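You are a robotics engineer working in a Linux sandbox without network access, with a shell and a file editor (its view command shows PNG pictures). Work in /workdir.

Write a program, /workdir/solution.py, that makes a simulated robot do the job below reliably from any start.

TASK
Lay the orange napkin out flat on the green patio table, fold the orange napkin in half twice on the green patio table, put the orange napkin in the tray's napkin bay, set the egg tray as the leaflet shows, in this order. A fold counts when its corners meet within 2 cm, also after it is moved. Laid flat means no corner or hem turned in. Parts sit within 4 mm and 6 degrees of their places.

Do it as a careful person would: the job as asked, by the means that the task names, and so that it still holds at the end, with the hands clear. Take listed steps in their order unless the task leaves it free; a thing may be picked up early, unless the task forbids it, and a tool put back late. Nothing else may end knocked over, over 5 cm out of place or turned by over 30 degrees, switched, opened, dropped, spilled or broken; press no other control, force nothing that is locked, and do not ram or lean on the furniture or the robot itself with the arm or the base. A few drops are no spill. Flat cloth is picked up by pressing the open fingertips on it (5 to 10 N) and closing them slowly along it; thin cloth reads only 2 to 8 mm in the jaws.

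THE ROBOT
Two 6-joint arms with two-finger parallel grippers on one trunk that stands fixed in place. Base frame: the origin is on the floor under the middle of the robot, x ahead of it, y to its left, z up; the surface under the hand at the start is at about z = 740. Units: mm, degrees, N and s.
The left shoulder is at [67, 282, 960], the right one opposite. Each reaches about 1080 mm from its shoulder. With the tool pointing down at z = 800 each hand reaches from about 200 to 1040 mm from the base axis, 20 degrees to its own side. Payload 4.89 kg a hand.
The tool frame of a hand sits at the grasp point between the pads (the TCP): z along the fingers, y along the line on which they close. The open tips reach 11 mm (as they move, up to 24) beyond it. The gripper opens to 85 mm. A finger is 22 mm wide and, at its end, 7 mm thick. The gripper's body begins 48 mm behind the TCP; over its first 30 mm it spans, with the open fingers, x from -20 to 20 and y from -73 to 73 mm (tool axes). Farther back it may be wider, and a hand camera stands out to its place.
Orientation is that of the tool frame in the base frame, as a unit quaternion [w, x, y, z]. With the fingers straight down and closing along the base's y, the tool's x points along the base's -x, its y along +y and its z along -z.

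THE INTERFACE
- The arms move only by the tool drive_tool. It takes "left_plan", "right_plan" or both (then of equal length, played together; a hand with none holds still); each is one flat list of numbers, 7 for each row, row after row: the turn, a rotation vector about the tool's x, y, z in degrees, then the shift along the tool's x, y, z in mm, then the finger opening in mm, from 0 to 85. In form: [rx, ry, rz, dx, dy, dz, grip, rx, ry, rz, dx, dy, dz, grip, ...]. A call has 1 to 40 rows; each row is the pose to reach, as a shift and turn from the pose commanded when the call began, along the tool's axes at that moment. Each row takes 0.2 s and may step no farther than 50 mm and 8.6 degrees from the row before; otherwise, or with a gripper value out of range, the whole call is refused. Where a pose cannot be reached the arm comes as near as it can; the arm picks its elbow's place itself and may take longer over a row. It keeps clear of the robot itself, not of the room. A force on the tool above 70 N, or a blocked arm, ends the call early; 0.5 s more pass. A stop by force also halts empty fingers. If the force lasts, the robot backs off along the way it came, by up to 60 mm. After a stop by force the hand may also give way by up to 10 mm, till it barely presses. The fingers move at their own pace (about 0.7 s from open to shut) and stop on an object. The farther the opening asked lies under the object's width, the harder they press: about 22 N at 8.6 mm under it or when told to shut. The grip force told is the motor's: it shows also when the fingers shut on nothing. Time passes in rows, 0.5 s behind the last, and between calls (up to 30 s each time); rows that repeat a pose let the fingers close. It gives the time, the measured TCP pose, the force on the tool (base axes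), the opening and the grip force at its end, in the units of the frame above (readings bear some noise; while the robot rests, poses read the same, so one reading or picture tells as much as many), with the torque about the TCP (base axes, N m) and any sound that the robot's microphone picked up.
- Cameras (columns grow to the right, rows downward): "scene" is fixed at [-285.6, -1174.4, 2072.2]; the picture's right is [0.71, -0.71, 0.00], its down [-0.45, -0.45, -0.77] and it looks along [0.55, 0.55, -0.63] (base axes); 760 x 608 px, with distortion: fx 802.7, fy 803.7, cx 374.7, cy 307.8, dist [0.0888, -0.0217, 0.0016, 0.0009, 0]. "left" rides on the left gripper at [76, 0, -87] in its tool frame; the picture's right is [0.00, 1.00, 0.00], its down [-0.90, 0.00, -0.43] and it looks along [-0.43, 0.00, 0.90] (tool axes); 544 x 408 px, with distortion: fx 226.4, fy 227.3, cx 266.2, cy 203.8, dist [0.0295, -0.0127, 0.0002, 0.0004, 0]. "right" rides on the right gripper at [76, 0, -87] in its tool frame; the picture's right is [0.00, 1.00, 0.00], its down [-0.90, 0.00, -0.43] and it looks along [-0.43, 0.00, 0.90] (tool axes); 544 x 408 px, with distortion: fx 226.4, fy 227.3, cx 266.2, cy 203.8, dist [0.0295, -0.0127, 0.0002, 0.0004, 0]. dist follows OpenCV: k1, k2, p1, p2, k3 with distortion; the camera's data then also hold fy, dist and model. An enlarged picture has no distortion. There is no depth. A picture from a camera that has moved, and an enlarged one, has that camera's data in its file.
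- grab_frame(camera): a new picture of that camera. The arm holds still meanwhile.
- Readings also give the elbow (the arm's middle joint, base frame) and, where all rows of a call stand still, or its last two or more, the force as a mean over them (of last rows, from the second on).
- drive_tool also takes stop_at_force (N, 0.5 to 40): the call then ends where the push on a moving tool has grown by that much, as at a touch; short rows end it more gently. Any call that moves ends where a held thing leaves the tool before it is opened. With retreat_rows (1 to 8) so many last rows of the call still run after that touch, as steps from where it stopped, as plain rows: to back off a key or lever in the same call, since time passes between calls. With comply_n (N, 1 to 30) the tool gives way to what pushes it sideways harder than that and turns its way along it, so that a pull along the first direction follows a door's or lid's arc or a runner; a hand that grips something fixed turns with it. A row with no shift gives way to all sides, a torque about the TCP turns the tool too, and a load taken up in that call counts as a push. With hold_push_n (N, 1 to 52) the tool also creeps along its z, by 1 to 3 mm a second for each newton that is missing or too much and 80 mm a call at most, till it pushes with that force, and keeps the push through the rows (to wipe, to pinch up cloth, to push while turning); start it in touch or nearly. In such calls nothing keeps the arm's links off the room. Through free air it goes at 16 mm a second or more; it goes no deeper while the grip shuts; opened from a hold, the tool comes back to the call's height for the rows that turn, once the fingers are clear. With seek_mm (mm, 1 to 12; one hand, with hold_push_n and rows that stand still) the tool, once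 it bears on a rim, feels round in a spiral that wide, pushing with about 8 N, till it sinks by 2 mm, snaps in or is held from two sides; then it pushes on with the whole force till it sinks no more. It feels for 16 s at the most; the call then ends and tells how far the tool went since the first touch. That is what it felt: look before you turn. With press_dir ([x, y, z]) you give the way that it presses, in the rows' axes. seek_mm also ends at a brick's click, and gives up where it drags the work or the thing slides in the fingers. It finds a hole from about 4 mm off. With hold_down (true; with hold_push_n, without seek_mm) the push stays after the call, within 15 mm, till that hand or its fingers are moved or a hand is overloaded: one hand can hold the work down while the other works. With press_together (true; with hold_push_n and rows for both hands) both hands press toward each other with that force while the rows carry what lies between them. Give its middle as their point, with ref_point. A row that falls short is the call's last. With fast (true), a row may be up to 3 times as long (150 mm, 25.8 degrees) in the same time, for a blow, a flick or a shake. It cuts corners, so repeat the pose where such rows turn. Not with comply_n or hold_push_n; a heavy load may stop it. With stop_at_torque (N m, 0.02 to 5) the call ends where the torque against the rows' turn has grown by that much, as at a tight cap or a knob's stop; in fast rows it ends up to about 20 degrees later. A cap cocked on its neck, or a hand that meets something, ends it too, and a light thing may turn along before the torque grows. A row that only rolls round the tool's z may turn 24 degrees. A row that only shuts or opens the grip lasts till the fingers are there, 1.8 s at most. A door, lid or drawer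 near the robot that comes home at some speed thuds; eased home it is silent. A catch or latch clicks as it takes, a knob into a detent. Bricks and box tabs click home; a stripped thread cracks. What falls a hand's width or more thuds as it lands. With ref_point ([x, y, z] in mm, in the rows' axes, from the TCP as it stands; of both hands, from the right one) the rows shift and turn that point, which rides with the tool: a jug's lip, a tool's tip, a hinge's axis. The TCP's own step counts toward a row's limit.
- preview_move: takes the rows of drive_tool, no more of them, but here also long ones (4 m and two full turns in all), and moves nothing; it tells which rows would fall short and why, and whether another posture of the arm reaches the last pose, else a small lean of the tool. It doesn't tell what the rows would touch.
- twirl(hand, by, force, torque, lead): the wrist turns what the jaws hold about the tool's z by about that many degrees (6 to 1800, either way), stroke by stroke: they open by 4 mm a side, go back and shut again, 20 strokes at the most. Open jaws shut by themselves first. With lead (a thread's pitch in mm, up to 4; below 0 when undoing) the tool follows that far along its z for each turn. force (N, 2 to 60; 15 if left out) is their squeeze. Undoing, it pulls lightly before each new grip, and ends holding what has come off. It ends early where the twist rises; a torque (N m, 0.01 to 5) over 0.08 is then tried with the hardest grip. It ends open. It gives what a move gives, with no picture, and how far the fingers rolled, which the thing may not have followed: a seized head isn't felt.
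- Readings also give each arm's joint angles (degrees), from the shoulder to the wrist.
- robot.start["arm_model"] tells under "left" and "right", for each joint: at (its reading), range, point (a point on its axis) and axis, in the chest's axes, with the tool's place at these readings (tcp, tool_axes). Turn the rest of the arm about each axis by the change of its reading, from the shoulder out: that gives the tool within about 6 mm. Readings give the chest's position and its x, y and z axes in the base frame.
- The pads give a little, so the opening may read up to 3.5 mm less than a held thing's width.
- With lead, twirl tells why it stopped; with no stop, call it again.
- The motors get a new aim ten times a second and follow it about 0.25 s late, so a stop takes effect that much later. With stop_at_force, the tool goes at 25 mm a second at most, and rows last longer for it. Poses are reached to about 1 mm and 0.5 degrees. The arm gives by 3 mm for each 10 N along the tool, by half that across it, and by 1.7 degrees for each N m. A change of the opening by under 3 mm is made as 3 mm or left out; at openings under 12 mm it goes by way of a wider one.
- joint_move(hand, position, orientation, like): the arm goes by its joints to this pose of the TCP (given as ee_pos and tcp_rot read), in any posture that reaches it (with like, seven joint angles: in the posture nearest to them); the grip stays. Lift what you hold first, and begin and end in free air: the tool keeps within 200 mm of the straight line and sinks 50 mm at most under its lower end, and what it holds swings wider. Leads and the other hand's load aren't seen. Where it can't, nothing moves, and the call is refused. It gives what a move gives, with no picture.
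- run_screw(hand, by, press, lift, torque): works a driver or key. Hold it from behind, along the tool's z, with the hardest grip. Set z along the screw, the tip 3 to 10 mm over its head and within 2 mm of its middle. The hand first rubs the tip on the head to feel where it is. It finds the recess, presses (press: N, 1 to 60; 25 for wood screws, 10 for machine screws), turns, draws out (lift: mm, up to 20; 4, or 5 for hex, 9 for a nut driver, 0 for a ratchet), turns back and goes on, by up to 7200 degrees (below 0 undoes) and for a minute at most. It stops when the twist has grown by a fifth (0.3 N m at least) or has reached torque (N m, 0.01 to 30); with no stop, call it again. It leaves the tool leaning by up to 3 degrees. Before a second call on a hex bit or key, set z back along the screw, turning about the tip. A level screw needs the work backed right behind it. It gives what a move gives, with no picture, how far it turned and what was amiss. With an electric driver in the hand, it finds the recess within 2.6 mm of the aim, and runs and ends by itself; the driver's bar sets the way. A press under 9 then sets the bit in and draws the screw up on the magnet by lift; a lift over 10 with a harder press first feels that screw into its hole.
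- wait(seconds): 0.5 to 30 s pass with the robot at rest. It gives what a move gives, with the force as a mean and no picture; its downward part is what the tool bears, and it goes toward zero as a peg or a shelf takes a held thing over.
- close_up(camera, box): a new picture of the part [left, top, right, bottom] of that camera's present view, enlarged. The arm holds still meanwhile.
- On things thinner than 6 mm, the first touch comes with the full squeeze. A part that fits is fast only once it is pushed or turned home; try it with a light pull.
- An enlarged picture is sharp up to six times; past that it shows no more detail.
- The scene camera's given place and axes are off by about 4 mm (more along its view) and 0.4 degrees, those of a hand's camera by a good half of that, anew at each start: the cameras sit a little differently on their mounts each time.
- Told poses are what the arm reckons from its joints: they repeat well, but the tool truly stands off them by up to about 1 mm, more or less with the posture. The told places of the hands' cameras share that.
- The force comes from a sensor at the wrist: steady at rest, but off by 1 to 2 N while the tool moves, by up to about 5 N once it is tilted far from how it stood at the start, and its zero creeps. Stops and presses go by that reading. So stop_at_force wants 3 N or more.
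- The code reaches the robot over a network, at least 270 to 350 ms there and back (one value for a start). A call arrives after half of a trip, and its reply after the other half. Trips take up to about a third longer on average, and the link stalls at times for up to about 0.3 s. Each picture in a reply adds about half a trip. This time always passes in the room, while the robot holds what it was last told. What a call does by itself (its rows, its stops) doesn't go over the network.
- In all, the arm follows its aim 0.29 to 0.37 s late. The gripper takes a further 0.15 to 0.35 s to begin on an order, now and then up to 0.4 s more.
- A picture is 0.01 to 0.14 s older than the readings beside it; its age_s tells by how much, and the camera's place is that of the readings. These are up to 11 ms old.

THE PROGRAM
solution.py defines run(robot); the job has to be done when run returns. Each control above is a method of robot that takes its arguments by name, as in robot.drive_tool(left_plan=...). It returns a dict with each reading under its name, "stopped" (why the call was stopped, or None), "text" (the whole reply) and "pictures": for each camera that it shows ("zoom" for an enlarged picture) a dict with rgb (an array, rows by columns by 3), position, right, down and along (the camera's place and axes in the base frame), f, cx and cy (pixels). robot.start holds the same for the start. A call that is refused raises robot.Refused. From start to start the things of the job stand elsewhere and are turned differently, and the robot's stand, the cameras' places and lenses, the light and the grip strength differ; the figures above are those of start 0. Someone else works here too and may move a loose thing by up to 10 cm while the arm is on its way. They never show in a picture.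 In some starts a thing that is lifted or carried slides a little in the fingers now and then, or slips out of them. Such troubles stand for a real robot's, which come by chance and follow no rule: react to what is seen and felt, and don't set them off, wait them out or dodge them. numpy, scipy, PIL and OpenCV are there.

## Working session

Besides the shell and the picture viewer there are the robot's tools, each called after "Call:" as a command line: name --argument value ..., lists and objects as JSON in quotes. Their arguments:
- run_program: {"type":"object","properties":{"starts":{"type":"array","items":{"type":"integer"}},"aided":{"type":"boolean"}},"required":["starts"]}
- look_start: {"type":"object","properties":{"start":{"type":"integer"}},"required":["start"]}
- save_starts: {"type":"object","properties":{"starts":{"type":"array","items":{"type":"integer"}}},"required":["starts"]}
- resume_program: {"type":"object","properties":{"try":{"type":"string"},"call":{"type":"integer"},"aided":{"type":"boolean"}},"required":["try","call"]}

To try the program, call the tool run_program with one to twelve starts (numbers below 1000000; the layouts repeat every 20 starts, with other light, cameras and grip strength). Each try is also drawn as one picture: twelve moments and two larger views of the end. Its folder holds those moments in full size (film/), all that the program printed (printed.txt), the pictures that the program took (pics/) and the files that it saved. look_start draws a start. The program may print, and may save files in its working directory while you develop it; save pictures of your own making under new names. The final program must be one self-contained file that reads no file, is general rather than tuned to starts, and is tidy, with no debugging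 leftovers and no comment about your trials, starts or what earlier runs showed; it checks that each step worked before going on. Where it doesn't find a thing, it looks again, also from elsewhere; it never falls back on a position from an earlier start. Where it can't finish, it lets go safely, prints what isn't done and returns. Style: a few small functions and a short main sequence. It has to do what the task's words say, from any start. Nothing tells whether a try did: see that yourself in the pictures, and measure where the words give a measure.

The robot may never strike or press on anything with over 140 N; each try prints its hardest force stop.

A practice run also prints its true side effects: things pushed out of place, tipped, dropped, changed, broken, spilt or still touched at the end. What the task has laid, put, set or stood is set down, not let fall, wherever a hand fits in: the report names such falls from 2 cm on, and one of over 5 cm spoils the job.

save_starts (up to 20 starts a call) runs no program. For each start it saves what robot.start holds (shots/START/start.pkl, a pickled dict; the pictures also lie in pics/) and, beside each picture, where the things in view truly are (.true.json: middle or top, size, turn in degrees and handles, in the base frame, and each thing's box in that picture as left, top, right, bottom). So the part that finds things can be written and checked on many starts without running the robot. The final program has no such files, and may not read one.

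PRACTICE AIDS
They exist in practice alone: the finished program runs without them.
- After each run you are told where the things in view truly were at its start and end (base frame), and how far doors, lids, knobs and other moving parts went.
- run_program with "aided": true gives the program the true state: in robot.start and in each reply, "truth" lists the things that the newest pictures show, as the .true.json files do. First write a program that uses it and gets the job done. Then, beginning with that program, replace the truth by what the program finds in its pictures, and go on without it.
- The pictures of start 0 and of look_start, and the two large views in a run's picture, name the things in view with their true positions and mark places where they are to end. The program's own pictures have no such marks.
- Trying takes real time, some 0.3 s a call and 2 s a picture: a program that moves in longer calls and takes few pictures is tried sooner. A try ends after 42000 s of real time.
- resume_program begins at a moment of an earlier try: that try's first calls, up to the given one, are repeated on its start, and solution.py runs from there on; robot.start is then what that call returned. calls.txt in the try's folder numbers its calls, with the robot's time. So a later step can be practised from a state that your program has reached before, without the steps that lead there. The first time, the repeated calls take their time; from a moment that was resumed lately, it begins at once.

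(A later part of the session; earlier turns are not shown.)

```bash
cd /workdir; cp -r src src_2030; ./dec4.py runs/043_* | cut -c1-250
```

```text
== 043_start101 front 373.25 370.5 #203 r=1818
  #167 1 flat#149 2[1 2 0] 6[2 5 3] | [161 322]  0.505  7 blunt [2 3 4 4]  dent 4 short [[4 -3] [4 5]] b15 b17 w1.4,1.4
  #185 2 **10[4 4 8] | [162 163]  0.255  5 blunt [4 3 2 2]  dent 3 short [[1 -3]] b21 b20 w2.2,2.2
  #202 3 **18[14 11  3] | [161 155]  0.237  12 blunt [7 4 4 4]  dent 4 short [[-4 -1]] w3.2
== 043_start102 front 321.4099932297594 320.3 UNFINISHED dev time limit #534 r=4505
  #172 1 flat#154 21[18 10  3] 3[3 0 0] | [163 322]  0.502  11 blunt [3 2 11 4]  dent 9 short [[1 8] [3 0]] b16 b17 w1.8,1.8
  #190 2 **23[ 6 21  7] | [160 164]  0.254  6 blunt [5 4 6 4]  dent 3 short [[1 18]] b10 b9 w2.1,2.1
  #422 1 flat#404 9[5 3 7] 14[11  8  3] | [160 325]  0.496  10 blunt [3 3 5 6]  dent 5 short [[7 4] [6 -3]] #237lay_across:stopped in row 12 (right hand): the held thing left the too b16 b17 w1.8,1.8
  #440 2 **19[10 16  6] | [164 166]  0.263  13 blunt [4 4 9 9]  dent 3 short [[15 -9]] b16 b13 w2.1,2.1
== 043_start105 front 424.25 419.7 #444 r=3470
  #153 1 flat#127 12[9 2 7] 9[0 1 9] | [160 324]  0.505  10 blunt [3 2 3 8]  dent 4 short [[5 5] [4 -1]] b12 b20 b12 b19 w1.8,1.8
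  #171 2 **13[ 9 11 11] | [162 161]  0.256  5 blunt [4 3 3 4]  dent 3 short [[9 10]] b11 b11 w2.1,2.1
  #188 3 **16[ 9 14 13] | [152 159]  0.216  12 blunt [1 2 10 5]  dent 16 short [[1 1]] w3.1
  #313 1 flat#272 309[ 13 309  10] 304[  3 304   7] | [317 315]  0.968  13 blunt [5 6 6 3]  dent 10 short [[3 -2] [-6 0]] b13 b19 w0.0,1.8 b9 b18 b10 b19 b10 b20
  #408 1 flat#390 11[ 1  4 10] 12[11  3  2] | [162 324]  0.504  9 blunt [2 4 2 7]  dent 5 short [[-1 -2] [4 2]] b14 b17 w1.8,1.8
  #426 2 **14[ 7  9 13] | [159 164]  0.254  7 blunt [4 3 5 5]  dent 4 short [[3 5]] b19 b17 w2.1,2.1
  #443 3 **15[12  7 10] | [154 158]  0.221  19 blunt [3 11 3 4]  dent 6 short [[-3 2]] w3.8
== 043_start106 front 524.0 519.7 #159 r=1457
  #123 1 flat#105 8[8 2 0] 9[4 8 2] | [161 324]  0.504  5 blunt [2 2 2 2]  dent 6 short [[4 1] [6 6]] b14 b17 w1.6,1.6
  #141 2 **13[13  9  2] | [163 165]  0.261  6 blunt [4 4 4 1]  dent 2 short [[-1 5]] b17 b17 w2.0,2.0
  #158 3 **11[ 9 10  2] | [162 162]  0.248  10 blunt [8 7 3 4]  dent 7 short [[3 1]] w3.2
== 043_start107 front 419.0 419.6 #375 r=3025
  #178 1 flat#160 3[2 2 1] 16[10  8  9] | [161 325]  0.505  7 blunt [2 3 2 6]  dent 5 short [[0 -1] [5 5]] #46carry:stopped in row 6 (right hand): the held thing left the tool #108lay_across:stopped in row 13 (left hand): the held thing left the tool
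  #196 2 **13[ 8 10  3] | [161 163]  0.252  9 blunt [3 1 7 5]  dent 5 short [[4 8]] b19 b15 w2.0,2.0
  #213 3 **20[14 13  5] | [165 152]  0.228  12 blunt [9 8 10 1]  dent 10 short [[7 1]] w3.2
  #339 1 flat#312 21[14  7 14] 2[0 1 2] | [161 322]  0.502  7 blunt [3 2 1 5]  dent 2 short [[-1 1] [3 1]] b18 b15 w1.6,0.0 b18 b14 w1.6,3.2
  #357 2 **25[ 9 24  4] | [158 164]  0.252  5 blunt [5 2 3 3]  dent 3 short [[3 -5]] b17 b12 w2.0,2.0
  #374 3 **27[25 10  6] | [161 159]  0.234  14 blunt [8 3 8 3]  dent 7 short [[-4 3]] w3.2
== 043_start110 front 473.91343389389885 470.6 #172 r=1496
  #136 1 flat#118 5[4 2 2] 9[9 2 2] | [161 321]  0.497  7 blunt [3 3 1 3]  dent 5 short [[3 3] [9 -1]] b16 b15 w1.6,1.6
  #154 2 **13[ 4 12  0] | [162 163]  0.253  10 blunt [2 2 6 4]  dent 3 short [[9 5]] b14 b12 w2.3,2.1
  #171 3 **10[8 5 4] | [159 163]  0.24  13 blunt [7 4 11 4]  dent 12 short [[-3 9]] w2.8
== 043_start111 front 318.5 320.2 UNFINISHED dev time limit #599 r=4521
  #102 1 flat#84 10[10  0  1] 10[6 8 0] | [163 326]  0.512  9 blunt [2 3 5 3]  dent 4 short [[4 -1] [5 5]] b14 b18 w1.6,1.6
  #120 2 **11[ 6 10  8] | [163 163]  0.252  15 blunt [4 10 4 4]  dent 3 short [[5 6]] b18 b17 w2.3,2.0
  #137 3 **10[6 6 7] | [158 167]  0.234  21 blunt [6 9 4 17]  dent 6 short [[3 3]] w3.2
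  #235 1 flat#195 303[302   7  19] 307[307   0   3] | [313 317]  0.952  12 blunt [2 6 7 6]  dent 10 short [[-1 -3] [0 1]] b13 b20 b13 b21 b12 b21 b12 b21
  #318 1 flat#291 9[3 7 5] 7[6 1 4] | [161 326]  0.511  6 blunt [4 3 3 5]  dent 4 short [[-1 0] [5 4]] b16 b16 w0.0,1.6 b17 b15 w1.6,1.6
  #336 2 **13[10 11  9] | [161 163]  0.256  7 blunt [4 2 6 4]  dent 3 short [[3 7]] b19 b18 w2.0,2.9
  #353 3 **12[9 9 9] | [161 159]  0.222  23 blunt [7 17 10 3]  dent 11 short [[5 6]] w3.2
  #452 1 flat#434 10[9 3 2] 10[10  1  2] | [162 327]  0.514  7 blunt [2 2 4 5]  dent 4 short [[3 4] [4 -1]] b17 b16 w2.0,1.6
  #470 2 **17[10 11 13] | [163 162]  0.255  21 blunt [3 17 1 3]  dent 3 short [[10 5]] b14 b12 w2.0,2.3
  #569 1 flat#551 6[2 6 0] 6[6 1 2] | [161 325]  0.505  7 blunt [3 2 3 5]  dent 4 short [[-1 -2] [6 3]] b14 b19 w1.6,1.6
  #587 2 **14[ 7 11  7] | [161 164]  0.259  6 blunt [4 3 6 3]  dent 3 short [[4 10]] b20 b17 w2.0,2.0
    w4.8
== 043_start112 front 470.5 469.7 #152 r=1476
  #116 1 flat#98 2[1 2 1] 8[3 7 0] | [161 323]  0.502  9 blunt [4 3 3 4]  dent 4 short [[0 3] [3 1]] #53lay_tail:stopped in row 4 (left hand): the held thing left the tool  b15 b16 w1.7,1.7
  #134 2 **11[9 8 1] | [164 163]  0.26  7 blunt [3 2 7 4]  dent 3 short [[6 9]] b13 b12 w2.1,2.1
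  #151 3 **8[7 3 2] | [163 158]  0.24  9 blunt [7 4 8 2]  dent 12 short [[8 6]] w4.8
== 043_start113 front 372.0 370.0 #145 r=1558
  #109 1 flat#91 7[5 5 1] 9[8 4 1] | [160 320]  0.5  6 blunt [2 2 5 3]  dent 6 short [[3 0] [4 4]] b16 b16 w1.5,1.5
  #127 2 **10[6 7 7] | [159 164]  0.255  5 blunt [4 4 3 2]  dent 2 short [[4 -2]] b19 b16 w2.1,2.1
  #144 3 **18[14 10  9] | [158 156]  0.237  11 blunt [10 4 3 3]  dent 6 short [[-5 7]] w3.9
== 043_start116 front 369.4677610864977 370.6 #259 r=2311
  #131 1 flat#113 3[1 3 1] 8[6 5 2] | [164 324]  0.505  10 blunt [2 2 3 6]  dent 5 short [[0 -2] [5 4]] b15 b15 w1.4,1.4
  #149 2 **11[8 8 4] | [160 164]  0.259  6 blunt [2 3 6 3]  dent 3 short [[0 9]] b17 b15 w2.2,2.2
  #166 3 **14[13  8  2] | [168 152]  0.23  14 blunt [9 7 7 3]  dent 12 short [[11 -1]] w3.6
  #223 1 flat#205 11[4 9 5] 6[4 3 4] | [163 323]  0.506  8 blunt [3 3 7 4]  dent 5 short [[-1 7] [0 -1]] b14 b19 w1.4,1.4
  #241 2 **11[ 2 10  4] | [161 165]  0.258  7 blunt [3 2 5 6]  dent 3 short [[4 9]] b11 b11 w2.2,2.2
  #258 3 **14[ 8 11  8] | [163 160]  0.246  13 blunt [9 3 10 2]  dent 8 short [[8 7]] w3.2
== 043_start118 front 317.4999694824219 320.6 #151 r=1460
  #115 1 flat#97 6[4 4 1] 10[3 9 1] | [161 324]  0.502  8 blunt [3 4 3 3]  dent 4 short [[4 2] [1 0]] #38carry:stopped in row 5 (right hand): the held thing left the tool b18 b16 w1.6,1.6
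  #133 2 **16[15  6  4] | [162 166]  0.26  12 blunt [1 3 6 6]  dent 3 short [[9 1]] b14 b14 w2.1,2.3
  #150 3 **15[ 6 13  4] | [162 157]  0.235  11 blunt [6 5 7 2]  dent 9 short [[-2 8]] w3.2
== 043_start119 front 374.25 370.0 UNFINISHED dev time limit #656 r=4531
  #157 1 flat#139 15[ 7  2 13] 6[4 4 1] | [158 325]  0.498  8 blunt [3 4 6 4]  dent 3 short [[4 4] [-1 -2]] b17 b15 w1.6,1.6
  #175 2 **21[13 15 10] | [169 165]  0.26  12 blunt [4 3 12 7]  dent 3 short [[15 2]] b16 b14 w1.9,1.9
  #504 1 flat#460 284[283  26  13] 288[287  19  15] | [294 322]  0.887  23 blunt [6 5 10 3]  dent 6 short [[-6 -9] [-4 -1]] b15 b19 w1.6,0.0 b24 b19 b20 b17 w9.2,0.0 w7.3 w1.9 b26 b19
    #591lay_tail:stopped in row 23 (left hand): the held thing left the tool
```

```bash
cd /workdir; python w10.py 043 | cut -c5-
```

```text
01 #158 near(-14, 11) fz 1 est-true(  6,  4) b15 w1.4 pull -1/  2 land-est( -6,  3, 4) gap  6 | near(-18, -2) fz11 est-true( 10, -3) b17 w1.4 pull -2/ 11 land-est(  2,  6, 1) gap  2
01 #176    SECOND b 21 20 w 2.2 2.2 near [(-15, -5), (-14, -2)] pull [-2. -1.] end-est far [[0, 0, 1], [3, 2, 1]] near [[-1, -2, 9], [2, 0, 6]] gap 10
02 #163 near(-13, -9) fz11 est-true(  9,  3) b16 w1.8 pull  1/  6 land-est(  0, -7, 2) gap  3 | near( -8,-12) fz 2 est-true(  2, -1) b17 w1.8 pull-10/ -8 land-est(  8,  6, 5) gap 21
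02 #181    SECOND b 10 9 w 2.1 2.1 near [(-19, 0), (-11, 4)] pull [0. 0.] end-est far [[-4, -2, 2], [-3, -1, 2]] near [[1, 19, 9], [-5, 0, 4]] gap 23
02 #413 near(-14, -2) fz 1 est-true( -3, 10) b16 w1.8 pull  0/  0 land-est( -8, -2, 4) gap 14 | near(-11,  9) fz14 est-true(  9,  0) b17 w1.8 pull  0/  1 land-est(-13,  4, 7) gap  9
02 #431    SECOND b 16 13 w 2.1 2.1 near [(-13, 14), (-10, 8)] pull [-5. -5.] end-est far [[-12, -2, 1], [-6, 10, 1]] near [[-16, -6, 1], [-12, -2, 7]] gap 19
05 #144 near( -4,-10) fz 1 est-true( 10,  9) b12 w1.8 pull  0/  4 land-est( -6, -9,10) gap  9 | near(-10,-17) fz13 est-true( 11,  2) b19 w1.8 pull  0/  7 land-est(  5, -3,11) gap 12
05 #162    SECOND b 11 11 w 2.1 2.1 near [(-14, 6), (-13, 1)] pull [-2. -2.] end-est far [[-11, 8, 8], [-10, 8, 1]] near [[-2, 1, 9], [-7, 12, 12]] gap 13
05 #399 near( -8, 14) fz 1 est-true(  1,  2) b14 w1.8 pull  0/  3 land-est( -9,  2, 3) gap 12 | near(-15, -4) fz 8 est-true(  2, -4) b17 w1.8 pull  0/  3 land-est(  0,  7,11) gap 11
05 #417    SECOND b 19 17 w 2.1 2.1 near [(-11, 7), (-10, -9)] pull [0. 0.] end-est far [[-3, -1, 1], [1, 8, 3]] near [[-4, 4, 3], [-6, 2, 14]] gap 14
06 #114 near(-17, -3) fz 5 est-true(  4,  6) b14 w1.6 pull  0/  0 land-est(  0,  3, 7) gap  9 | near(-20, -2) fz10 est-true(  9, -1) b17 w1.6 pull  0/  4 land-est(  3,  4, 4) gap  8
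06 #132    SECOND b 17 17 w 2.0 2.0 near [(-17, -3), (-15, -1)] pull [0. 0.] end-est far [[-5, -1, 2], [1, -4, 3]] near [[5, 5, 4], [8, -1, 3]] gap 13
07 #169 near(-13, -6) fz10 est-true( -2,  5) b15 w1.6 pull  0/  3 land-est( -5,  3,17) gap 16 | near(-13,  3) fz12 est-true(  5, -3) b15 w1.6 pull  0/  6 land-est( -1,  6, 5) gap  3
07 #187    SECOND b 19 15 w 2.0 2.0 near [(-12, -4), (-11, -2)] pull [0. 0.] end-est far [[-5, -4, 7], [3, 6, 9]] near [[-2, 3, 8], [3, 6, 10]] gap 13
07 #330 near(-13, -8) fz12 est-true(  9, -4) b18 w1.6 pull  0/  4 land-est( -5,  1,11) gap  2 | near( -7,-13) fz 7 est-true(  8, -7) b14 w3.2 pull  0/  8 land-est(-14, 13,19) gap 21
07 #348    SECOND b 17 12 w 2.0 2.0 near [(-10, 6), (-3, 18)] pull [0. 0.] end-est far [[-2, 5, 9], [0, 3, 7]] near [[-9, 3, 9], [-6, 27, 5]] gap 25
10 #127 near(-16, -1) fz12 est-true(  2,  6) b16 w1.6 pull  0/  1 land-est(-10, -3, 8) gap  9 | near(-12,  0) fz 9 est-true(  3,  1) b15 w1.6 pull  0/  1 land-est( -6,  1, 6) gap  5
10 #145    SECOND b 14 12 w 2.3 2.1 near [(-13, 7), (-11, 4)] pull [-1. -1.] end-est far [[-5, -6, 6], [-4, 4, 6]] near [[-5, -2, 6], [-1, 6, 6]] gap 13
11 #93  near(-17, -2) fz11 est-true( 10,  9) b14 w1.6 pull  0/  2 land-est( -2,  3, 6) gap 10 | near(-20,  5) fz12 est-true( 10, -4) b18 w1.6 pull  0/  6 land-est(  6,  4, 1) gap 10
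11 #111    SECOND b 18 17 w 2.3 2.0 near [(-12, -6), (-9, -9)] pull [ 0. -1.] end-est far [[-4, 5, 1], [0, -2, 2]] near [[-3, 8, 4], [2, 1, 9]] gap 11
11 #309 near(-12, -7) fz 6 est-true(  4,  0) b17 w1.6 pull  0/  0 land-est(-10,  1,10) gap  7 | near(-11, -2) fz 6 est-true(  4,-12) b15 w1.6 pull  0/  2 land-est( -5,  4, 6) gap  9
11 #327    SECOND b 19 18 w 2.0 2.9 near [(-15, 6), (-8, 1)] pull [-1. -2.] end-est far [[-3, -3, 4], [-3, 2, 9]] near [[0, 8, 8], [-10, 3, 13]] gap 13
11 #443 near(-20,  7) fz 1 est-true( 11,  8) b17 w2.0 pull  0/  1 land-est(  0, -6, 3) gap 10 | near(-18, -5) fz 1 est-true(  5, -3) b16 w1.6 pull -1/  0 land-est(  4,  0, 3) gap 10
11 #461    SECOND b 14 12 w 2.0 2.3 near [(-14, 2), (-10, -4)] pull [-3. -3.] end-est far [[-10, 10, 1], [-9, 1, 4]] near [[-5, 0, 6], [-15, 11, 14]] gap 17
11 #560 near(-10,  8) fz10 est-true(  7, -1) b14 w1.6 pull  0/  1 land-est(-12,  2, 8) gap  6 | near(-16, -2) fz15 est-true(  7,-11) b19 w1.6 pull  0/  5 land-est(  0,  4, 4) gap  6
11 #578    SECOND b 20 17 w 2.0 2.0 near [(-14, 3), (-8, 4)] pull [-1.  0.] end-est far [[-3, -3, 7], [-2, 5, 8]] near [[1, 8, 14], [-6, 6, 11]] gap 14
12 #107 near(-13, -3) fz15 est-true(  8, 13) b15 w1.7 pull  0/  4 land-est( -7, -3,12) gap  8 | near(-12, -5) fz 9 est-true(  2,  2) b16 w1.7 pull  0/  1 land-est(  0,  1, 9) gap  2
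12 #125    SECOND b 13 12 w 2.1 2.1 near [(-14, 8), (-12, 9)] pull [0. 0.] end-est far [[-7, -2, 7], [-2, 3, 6]] near [[0, 6, 7], [2, 5, 6]] gap 11
13 #100 near(-20, -4) fz 1 est-true(  5,  1) b16 w1.5 pull -1/  0 land-est(  3,  5, 2) gap  9 | near(-19, -3) fz 5 est-true(  7, -4) b16 w1.5 pull  0/  2 land-est(  0,  8, 2) gap  7
13 #118    SECOND b 19 16 w 2.1 2.1 near [(-15, -6), (-12, -1)] pull [0. 0.] end-est far [[-1, 6, 1], [3, -1, 1]] near [[-3, 3, 8], [1, 0, 6]] gap 10
16 #122 near(-16, -5) fz 2 est-true(  3,  2) b15 w1.4 pull  0/  4 land-est( -5,  3, 3) gap  8 | near(-15, -1) fz12 est-true(  9, -5) b15 w1.4 pull  0/  8 land-est(  0,  9, 3) gap  3
16 #140    SECOND b 17 15 w 2.2 2.2 near [(-13, 0), (-11, 1)] pull [0. 0.] end-est far [[-6, -2, 1], [0, 4, 2]] near [[0, 6, 5], [2, 5, 4]] gap 11
16 #214 near(-11, -5) fz 3 est-true(  3,  6) b14 w1.4 pull  0/  2 land-est( -5, -4, 8) gap  6 | near(-14, -3) fz 8 est-true(  3, -1) b19 w1.4 pull -4/ -3 land-est( -2,  7, 9) gap 11
16 #232    SECOND b 11 11 w 2.2 2.2 near [(-16, 4), (-8, 9)] pull [0. 0.] end-est far [[-10, 0, 3], [-8, 5, 3]] near [[-8, 10, 7], [-9, 8, 3]] gap 11
18 #106 near(-16,  0) fz 9 est-true(  2, 11) b18 w1.6 pull  0/  2 land-est( -3,  0, 6) gap 10 | near(-11,  9) fz 9 est-true(  3,  1) b16 w1.6 pull  0/  2 land-est( -5,  3, 6) gap  6
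18 #124    SECOND b 14 14 w 2.1 2.3 near [(-15, 7), (-12, 5)] pull [-1. -6.] end-est far [[-11, 0, 3], [-7, 2, 4]] near [[-1, -1, 4], [4, 5, 7]] gap 16
19 #148 near( -7, 16) fz11 est-true( -1,  1) b17 w1.6 pull  0/  2 land-est( -1, -6, 7) gap  6 | near( -7,-10) fz 1 est-true(  5, -3) b15 w1.6 pull  0/  3 land-est( -9,  1,14) gap 15
19 #166    SECOND b 16 14 w 1.9 1.9 near [(-15, 12), (-12, -2)] pull [-4. -3.] end-est far [[-12, 0, 3], [-10, -2, 2]] near [[1, 9, 6], [-12, -6, 12]] gap 21
```

```bash
cd /workdir && cat mk.sh && wc -l src/*.py && cat src/a_base.py
```

```text
#!/bin/bash
# mk.sh [experiment files]: build solution.py; with an experiment the dev hooks are appended
cd /workdir; if [ -z "$1" ]; then cat src/[a-z]_*.py > solution.py; else cat src/[a-z]_*.py src/dev.py "$@" > solution.py; fi; python -m py_compile solution.py; date
  340 src/a_base.py
  153 src/b_site.py
  385 src/c_cloth.py
  177 src/d_fold.py
   46 src/dev.py
  357 src/e_parts.py
   27 src/f_main.py
 1485 total
"""Lay the napkin flat, fold it twice, put it in the tray's bay and set the egg tray."""
import itertools
import math

import cv2
import numpy as np
from scipy.ndimage import maximum_filter1d
from scipy.optimize import least_squares
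from scipy.spatial.transform import Rotation

LEFT, RIGHT = "left", "right"
HANDS = (LEFT, RIGHT)
SIDE = {LEFT: 1, RIGHT: -1}
OTHER = {LEFT: RIGHT, RIGHT: LEFT}
TABLE_Z = 740.0
OPEN = 85.0
CRAMPED = 640.0  # with more reach than this to spare, an arm is folded up as far as it goes
UP = np.array([0.0, 0.0, 1.0])
EDGE_SAMPLES = 90


class Unfinished(Exception):
    """A step of the job could not be done."""


# ---------------------------------------------------------------- geometry

def unit(v):
    return np.asarray(v, float) / max(np.linalg.norm(v), 1e-9)


def heading(v):
    return math.degrees(math.atan2(v[1], v[0]))


def direction(degrees):
    return np.array([math.cos(math.radians(degrees)), math.sin(math.radians(degrees))])


def across(v):
    return np.array([-v[1], v[0]])


def at(xy, z):
    return np.insert(np.asarray(xy, float)[..., :2], 2, z, axis=-1)


def dist(a, b):
    return float(np.linalg.norm(np.asarray(a, float)[:2] - np.asarray(b, float)[:2]))


def tool(yaw=0.0, lean=0.0, toward=0.0):
    """Fingers down, then leaning their tips toward a heading. At yaw 0 they close along y, with the camera behind."""
    tilt = Rotation.from_rotvec(at(lean * direction(toward - 90), 0), degrees=True)
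    return tilt * Rotation.from_euler("z", yaw, degrees=True) * Rotation.from_quat([0, 1, 0, 0])


def leaning(yaw, lean):
    """The same, with the lean as a level vector in degrees."""
    return tool(yaw, float(np.linalg.norm(lean)), heading(lean))


def wrapped(degrees):
    return (degrees + 180) % 360 - 180


def closing_yaw(line, near):
    """The yaw nearest to `near` at which the fingers close along `line`."""
    return (heading(line) - near) % 180 - 90 + near


def tip_length(opening):
    """How far the fingertips stand beyond the TCP."""
    return math.sqrt(57.15 ** 2 - (opening / 2 - 5.5) ** 2) - 32.5


def by_tip(tip, rotation, grip=None, opening=0.0):
    """The pose that brings the fingertips to a point."""
    return tip - tip_length(opening) * rotation.apply(UP), rotation, grip


def arm_base(hand):
    return np.array([60.0, 420.0 * SIDE[hand], 960.0])


def spare_reach(hand, position, rotation=None):
    """By how many mm the arm could stretch beyond this pose."""
    fingers = -UP if rotation is None else rotation.apply(UP)
    wrist = np.asarray(position, float) - 242 * fingers - arm_base(hand)
    radius = max(np.linalg.norm(wrist[:2]), 140.0)
    out = at(direction(heading(wrist) + SIDE[hand] * math.degrees(math.asin(130 / radius))), 0)
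    forward = unit(np.cross(np.cross(out, UP), fingers))
    return 812 - math.hypot((wrist - 100 * forward) @ out, (wrist - 100 * forward)[2])


# ---------------------------------------------------------------- motion

class Arms:
    """Moves the hands through poses in the base frame and keeps the newest readings."""

    def __init__(self, robot):
        self.robot = robot
        self.reading = robot.start
        self.grip = {h: 0.0 if self.reading[h + "_grasp_force"] > 3 else min(OPEN, self.width(h)) for h in HANDS}
        self.mount = {h: mount_of(robot.start, h) for h in HANDS}
        self.mount_error = {h: np.zeros(3) for h in HANDS}
        self.green = {h: table_colour(robot.start["pictures"][h]["rgb"]) for h in HANDS}

    def position(self, hand):
        return np.array(self.reading[hand + "_ee_pos"], float)

    def rotation(self, hand):
        return Rotation.from_quat(np.roll(self.reading[hand + "_tcp_rot"], -1))

    def width(self, hand):
        return self.reading[hand + "_width"]

    def holds(self, hand):
        return self.grip[hand] < self.width(hand) - 1.0 and self.reading[hand + "_grasp_force"] > 1.0

    def load(self, hand):
        """The force on a hand and its torque about the TCP in N mm."""
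        return np.array([self.reading[hand + "_contact_force"], 1000 * np.array(self.reading[hand + "_moment"])])

    def move(self, *stops, step=45.0, rest=0, **options):
        """Go through stops {hand: (position, rotation, grip)}, None keeping a value. Tells why it stopped early."""
        hands = [h for h in HANDS if any(h in stop for stop in stops)]
        now = {h: (self.position(h), self.rotation(h), self.grip[h]) for h in hands}
        rows = {h: [] for h in hands}
        for stop in stops:
            aim = {h: [old if new is None else new for new, old in zip(stop.get(h, now[h]), now[h])] for h in hands}
            turn = {h: self.blend(now[h][1], aim[h][1]) for h in hands}
            count = math.ceil(max(max(np.linalg.norm(aim[h][0] - now[h][0]) / step, turn[h][1] / 7.5, 1) for h in hands))
            for h, k in itertools.product(hands, range(1, count + 1)):
                a = k / count
                rows[h].append((now[h][0] + a * (aim[h][0] - now[h][0]), turn[h][0](a), now[h][2] + a * (aim[h][2] - now[h][2])))
            now = aim
        return self.play({h: r + r[-1:] * rest for h, r in rows.items()}, **options)

    @staticmethod
    def blend(start, end):
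        """A blend of two orientations whose yaw never passes the wrist's end stop, and its length in degrees."""
        def split(rotation):
            lean = Rotation.align_vectors([rotation.apply(UP)], [-UP])[0]
            return np.array([*lean.as_rotvec(degrees=True)[:2], heading(-(lean.inv() * rotation).apply([1, 0, 0]))])
        a, b = split(start), split(end)

        def blend(t):
            x, y, yaw = a + t * (b - a)
            return Rotation.from_rotvec([x, y, 0], degrees=True) * tool(yaw)
        steps = [(blend(t / 8).inv() * blend((t + 1) / 8)).magnitude() for t in range(8)]
        return blend, math.degrees(8 * max(steps))

    def play(self, rows, **options):
        """Drive the rows {hand: [(position, rotation, grip), ...]} as they are."""
        for first in range(0, len(next(iter(rows.values()))), 40):
            plans = {}
            for hand, poses in rows.items():
                origin, back = self.position(hand), self.rotation(hand).inv()
                if first and np.linalg.norm(poses[first - 1][0] - origin) > 4:
                    return "fell short"
                plans[hand + "_plan"] = [float(v) for p, r, g in poses[first:first + 40]
                                         for v in (*(back * r).as_rotvec(degrees=True), *back.apply(p - origin), np.clip(g, 0, OPEN))]
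            self.reading = self.robot.drive_tool(**plans, **options)
            for hand in rows:
                self.grip[hand] = plans[hand + "_plan"][-1]
            if self.reading["stopped"]:
                return self.reading["stopped"]
        return None

    def go(self, hand, position=None, rotation=None, grip=None, **options):
        return self.move({hand: (position, rotation, grip)}, **options)

    def bring(self, hand, pose):
        """Move one hand to a pose while the other makes way."""
        return self.move({hand: pose, OTHER[hand]: park_pose(OTHER[hand])})

    def picture(self, hand, points=None):
        """A picture from a hand's camera, enlarged round the points if any are given."""
        rotation = self.rotation(hand)
        if points is None:
            view = self.robot.grab_frame(camera=hand)["pictures"][hand]
        else:
            size = np.array(self.mount[hand]["rgb"].shape[1::-1])
            pixels = project(self.mount[hand], rotation.inv().apply(points - self.position(hand)))
            low, high = np.clip(pixels.min(0), 0, size - 20), np.clip(pixels.max(0), 20, size)
            view = self.robot.close_up(camera=hand, box=[int(v) for v in (*low, *np.maximum(high, low + 20))])["pictures"]["zoom"]
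        return {**view, "position": view["position"] - rotation.apply(self.mount_error[hand]), "green": self.green[hand]}


# ---------------------------------------------------------------- pictures

def mount_of(reading, hand):
    """A hand camera's data in the frame of its tool."""
    view = reading["pictures"][hand]
    back = Rotation.from_quat(np.roll(reading[hand + "_tcp_rot"], -1)).inv()
    axes = {key: back.apply(np.array(view[key])) for key in ("right", "down", "along")}
    return {**view, **axes, "position": back.apply(view["position"] - np.array(reading[hand + "_ee_pos"]))}


def project(view, points):
    """The pixels at which points of the base frame show."""
    offset = np.asarray(points, float) - view["position"]
    depth = np.maximum(offset @ view["along"], 1.0)
    x, y = np.clip(offset @ view["right"] / depth, -1.7, 1.7), np.clip(offset @ view["down"] / depth, -1.7, 1.7)
    if view.get("dist") is not None:
        k1, k2, p1, p2, k3 = view["dist"]
        r = x * x + y * y
        gain = 1 + r * (k1 + r * (k2 + r * k3))
        x, y = x * gain + 2 * p1 * x * y + p2 * (r + 2 * x * x), y * gain + p1 * (r + 2 * y * y) + 2 * p2 * x * y
    return np.stack([view["f"] * x + view["cx"], view.get("fy", view["f"]) * y + view["cy"]], -1)


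def onto(view, points, z):
    """Where the lines of sight to points cross a level plane."""
    rays = points - view["position"]
    return view["position"][:2] + rays[..., :2] * (z - view["position"][2]) / rays[..., 2:]


def shades(rgb):
    """Red over green, blue over green and green itself, as logarithms."""
    red, green, blue = np.moveaxis(np.log(cv2.GaussianBlur(rgb.astype(np.float32), (0, 0), 0.7) + 4), -1, 0)
    return np.dstack([red - green, blue - green, green])


def table_colour(rgb):
    """The shades of the green table in a picture, which take in the camera's colour cast."""
    pixels = shades(rgb).reshape(-1, 3)
    return np.median(pixels[(pixels[:, 0] < -0.07) & (pixels[:, 1] < 0.05) & (pixels[:, 2] > 3.8)], axis=0)


class Map:
    """A picture laid onto a level plane, rows along x and columns along y, its shades measured from the table's."""

    def __init__(self, view, low, high, z=TABLE_Z, cell=1.0):
        self.low, self.cell = np.array(low[:2], float), cell
        self.xy = np.stack(np.meshgrid(*(np.arange(low[i], high[i], cell) for i in (0, 1)), indexing="ij"), -1)
        pixels = project(view, np.dstack([self.xy, np.full(self.xy.shape[:2], z)])).astype(np.float32)
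        self.seen = ((pixels > 1) & (pixels < np.array(view["rgb"].shape[1::-1]) - 2)).all(-1)
        self.red, self.blue, self.light = np.moveaxis(cv2.remap(shades(view["rgb"]), pixels, None, cv2.INTER_LINEAR) - view["green"], -1, 0)
        self.table = self.seen & (np.hypot(self.red, self.blue) < 0.12)
        if self.table.mean() > 0.1:
            self.light -= np.median(self.light[self.table])

    def outline(self, mask):
        contours = cv2.findContours(mask.astype(np.uint8), cv2.RETR_EXTERNAL, cv2.CHAIN_APPROX_NONE)[0]
        return self.low + self.cell * max(contours, key=cv2.contourArea)[:, 0, ::-1]

    def filled(self, outline):
        cells = np.round(16 * (outline - self.low)[:, ::-1] / self.cell).astype(np.int32)
        return cv2.fillPoly(np.zeros(self.seen.shape, np.uint8), [cells], 1, shift=4) > 0

    def blobs(self, mask, least):
        """The outlines of the mask's pieces that cover at least so many square millimetres."""
        contours = cv2.findContours((mask & self.seen).astype(np.uint8), cv2.RETR_EXTERNAL, cv2.CHAIN_APPROX_NONE)[0]
        return [self.low + self.cell * c[::-1, 0, ::-1] for c in contours if cv2.contourArea(c) * self.cell ** 2 > least]

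    def pieces(self, mask, neck):
        """The outlines of the mask's pieces. What is too long for one thing is cut apart at ever wider necks."""
        size = int(neck / self.cell) | 1
        for outline in self.blobs(mask, 170):
            cores = self.blobs(morph(self.filled(outline), cv2.MORPH_ERODE, size), 4) if box_of(outline)[2] > 70 and neck < 36 else []
            parts = [morph(self.filled(core), cv2.MORPH_DILATE, size) for core in cores]
            yield from [piece for part in parts for piece in self.pieces(part, neck + 8)] or [outline]


def area(outline):
    return cv2.contourArea(outline.astype(np.float32))


def box_of(outline):
    """The middle of the smallest rectangle round an outline, its short and long side, and the long side's heading."""
    middle, (first, second), turn = cv2.minAreaRect(outline.astype(np.float32))
    return np.array(middle), min(first, second), max(first, second), turn + (90 if second > first else 0)


def morph(mask, operation, size):
    disc = cv2.getStructuringElement(cv2.MORPH_ELLIPSE, (size, size))
    return cv2.morphologyEx(mask.astype(np.uint8), operation, disc) > 0


def look_pose(arms, hand, target, height, yaw=0.0):
    """A pose in reach from which the camera has the target in the part of its view that the fingers leave free."""
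    mount = arms.mount[hand]
    free = unit(mount["along"] - 0.3 * mount["down"])
    upright = tool(yaw, math.degrees(math.atan2(free[0], free[2])), yaw)
    for pull in range(0, 400, 20):
        eye = at(target[:2] + pull * unit(arm_base(hand)[:2] - target[:2]), target[2] + height)
        rotation = Rotation.align_vectors([unit(target - eye)], [upright.apply(free)])[0] * upright
        position = eye - rotation.apply(mount["position"])
        if spare_reach(hand, position, rotation) > 20:
            break
    return position, rotation, OPEN


def park_pose(hand):
    return np.array([430.0, 480.0 * SIDE[hand], 1060.0]), tool(), OPEN


def box_points(low, high, z=TABLE_Z):
    return np.array([[x, y, z] for x in (low[0], high[0]) for y in (low[1], high[1])])


def hull_of(view, points):
    """The corners of a convex body's outline in a picture, with the outward normals and lengths of its sides."""
    pixels = project(view, points)
    corners = pixels[cv2.convexHull(pixels.astype(np.float32), returnPoints=False)[:, 0]]
    sides = np.roll(corners, -1, 0) - corners
    lengths = np.linalg.norm(sides, axis=1)
    return corners, sides[:, ::-1] * [1, -1] / np.maximum(lengths, 1e-9)[:, None], lengths


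def edges_near(view, image, points, span):
    """The sharpest changes of colour within a span of pixels of a convex body's outline, all round it."""
    corners, normals, lengths = hull_of(view, points)
    run = np.r_[0, lengths.cumsum()]
    places = np.linspace(0, run[-1], EDGE_SAMPLES, endpoint=False)
    spots = np.stack([np.interp(places, run, np.r_[c, c[0]]) for c in corners.T], -1)
    offsets = np.arange(-span - 1, span + 1.01, 0.25)[:, None]
    lines = spots[:, None] + offsets * normals[np.searchsorted(run, places, "right") - 1, None]
    colours = cv2.remap(image, lines.astype(np.float32), None, cv2.INTER_CUBIC, borderMode=cv2.BORDER_REPLICATE)
    steps = np.linalg.norm(colours[:, 8:] - colours[:, :-8], axis=2)
    best = (steps * np.linspace(1, 2, steps.shape[1])).argmax(1)
    return lines[np.arange(len(lines)), best + 4][(steps.max(1) > 5) & (best > 0) & (best < steps.shape[1] - 1)]


def fit(view, body, start, spans):
    """The values for which body(values) has its outline on the picture's edges, and the share of the outline that has."""
    image = cv2.GaussianBlur(view["rgb"].astype(np.float32), (0, 0), 1.2)
    values = start = np.array(start, float)
    scale = view["f"] / np.linalg.norm(body(values).mean(0) - view["position"])
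    for span in spans:
        edges = edges_near(view, image, body(values), span * scale)

        def misses(trial):
            corners, normals, _ = hull_of(view, body(trial))
            return np.r_[((edges[:, None] - corners) * normals).sum(-1).max(1) / scale, 0.05 * (trial - start)]
        result = least_squares(misses, values, bounds=(start - 28, start + 28), loss="cauchy", f_scale=0.2 * span, max_nfev=12)
        values = result.x
    return values, np.sum(np.abs(result.fun[:len(edges)]) < 0.4 * spans[-1]) / EDGE_SAMPLES
```

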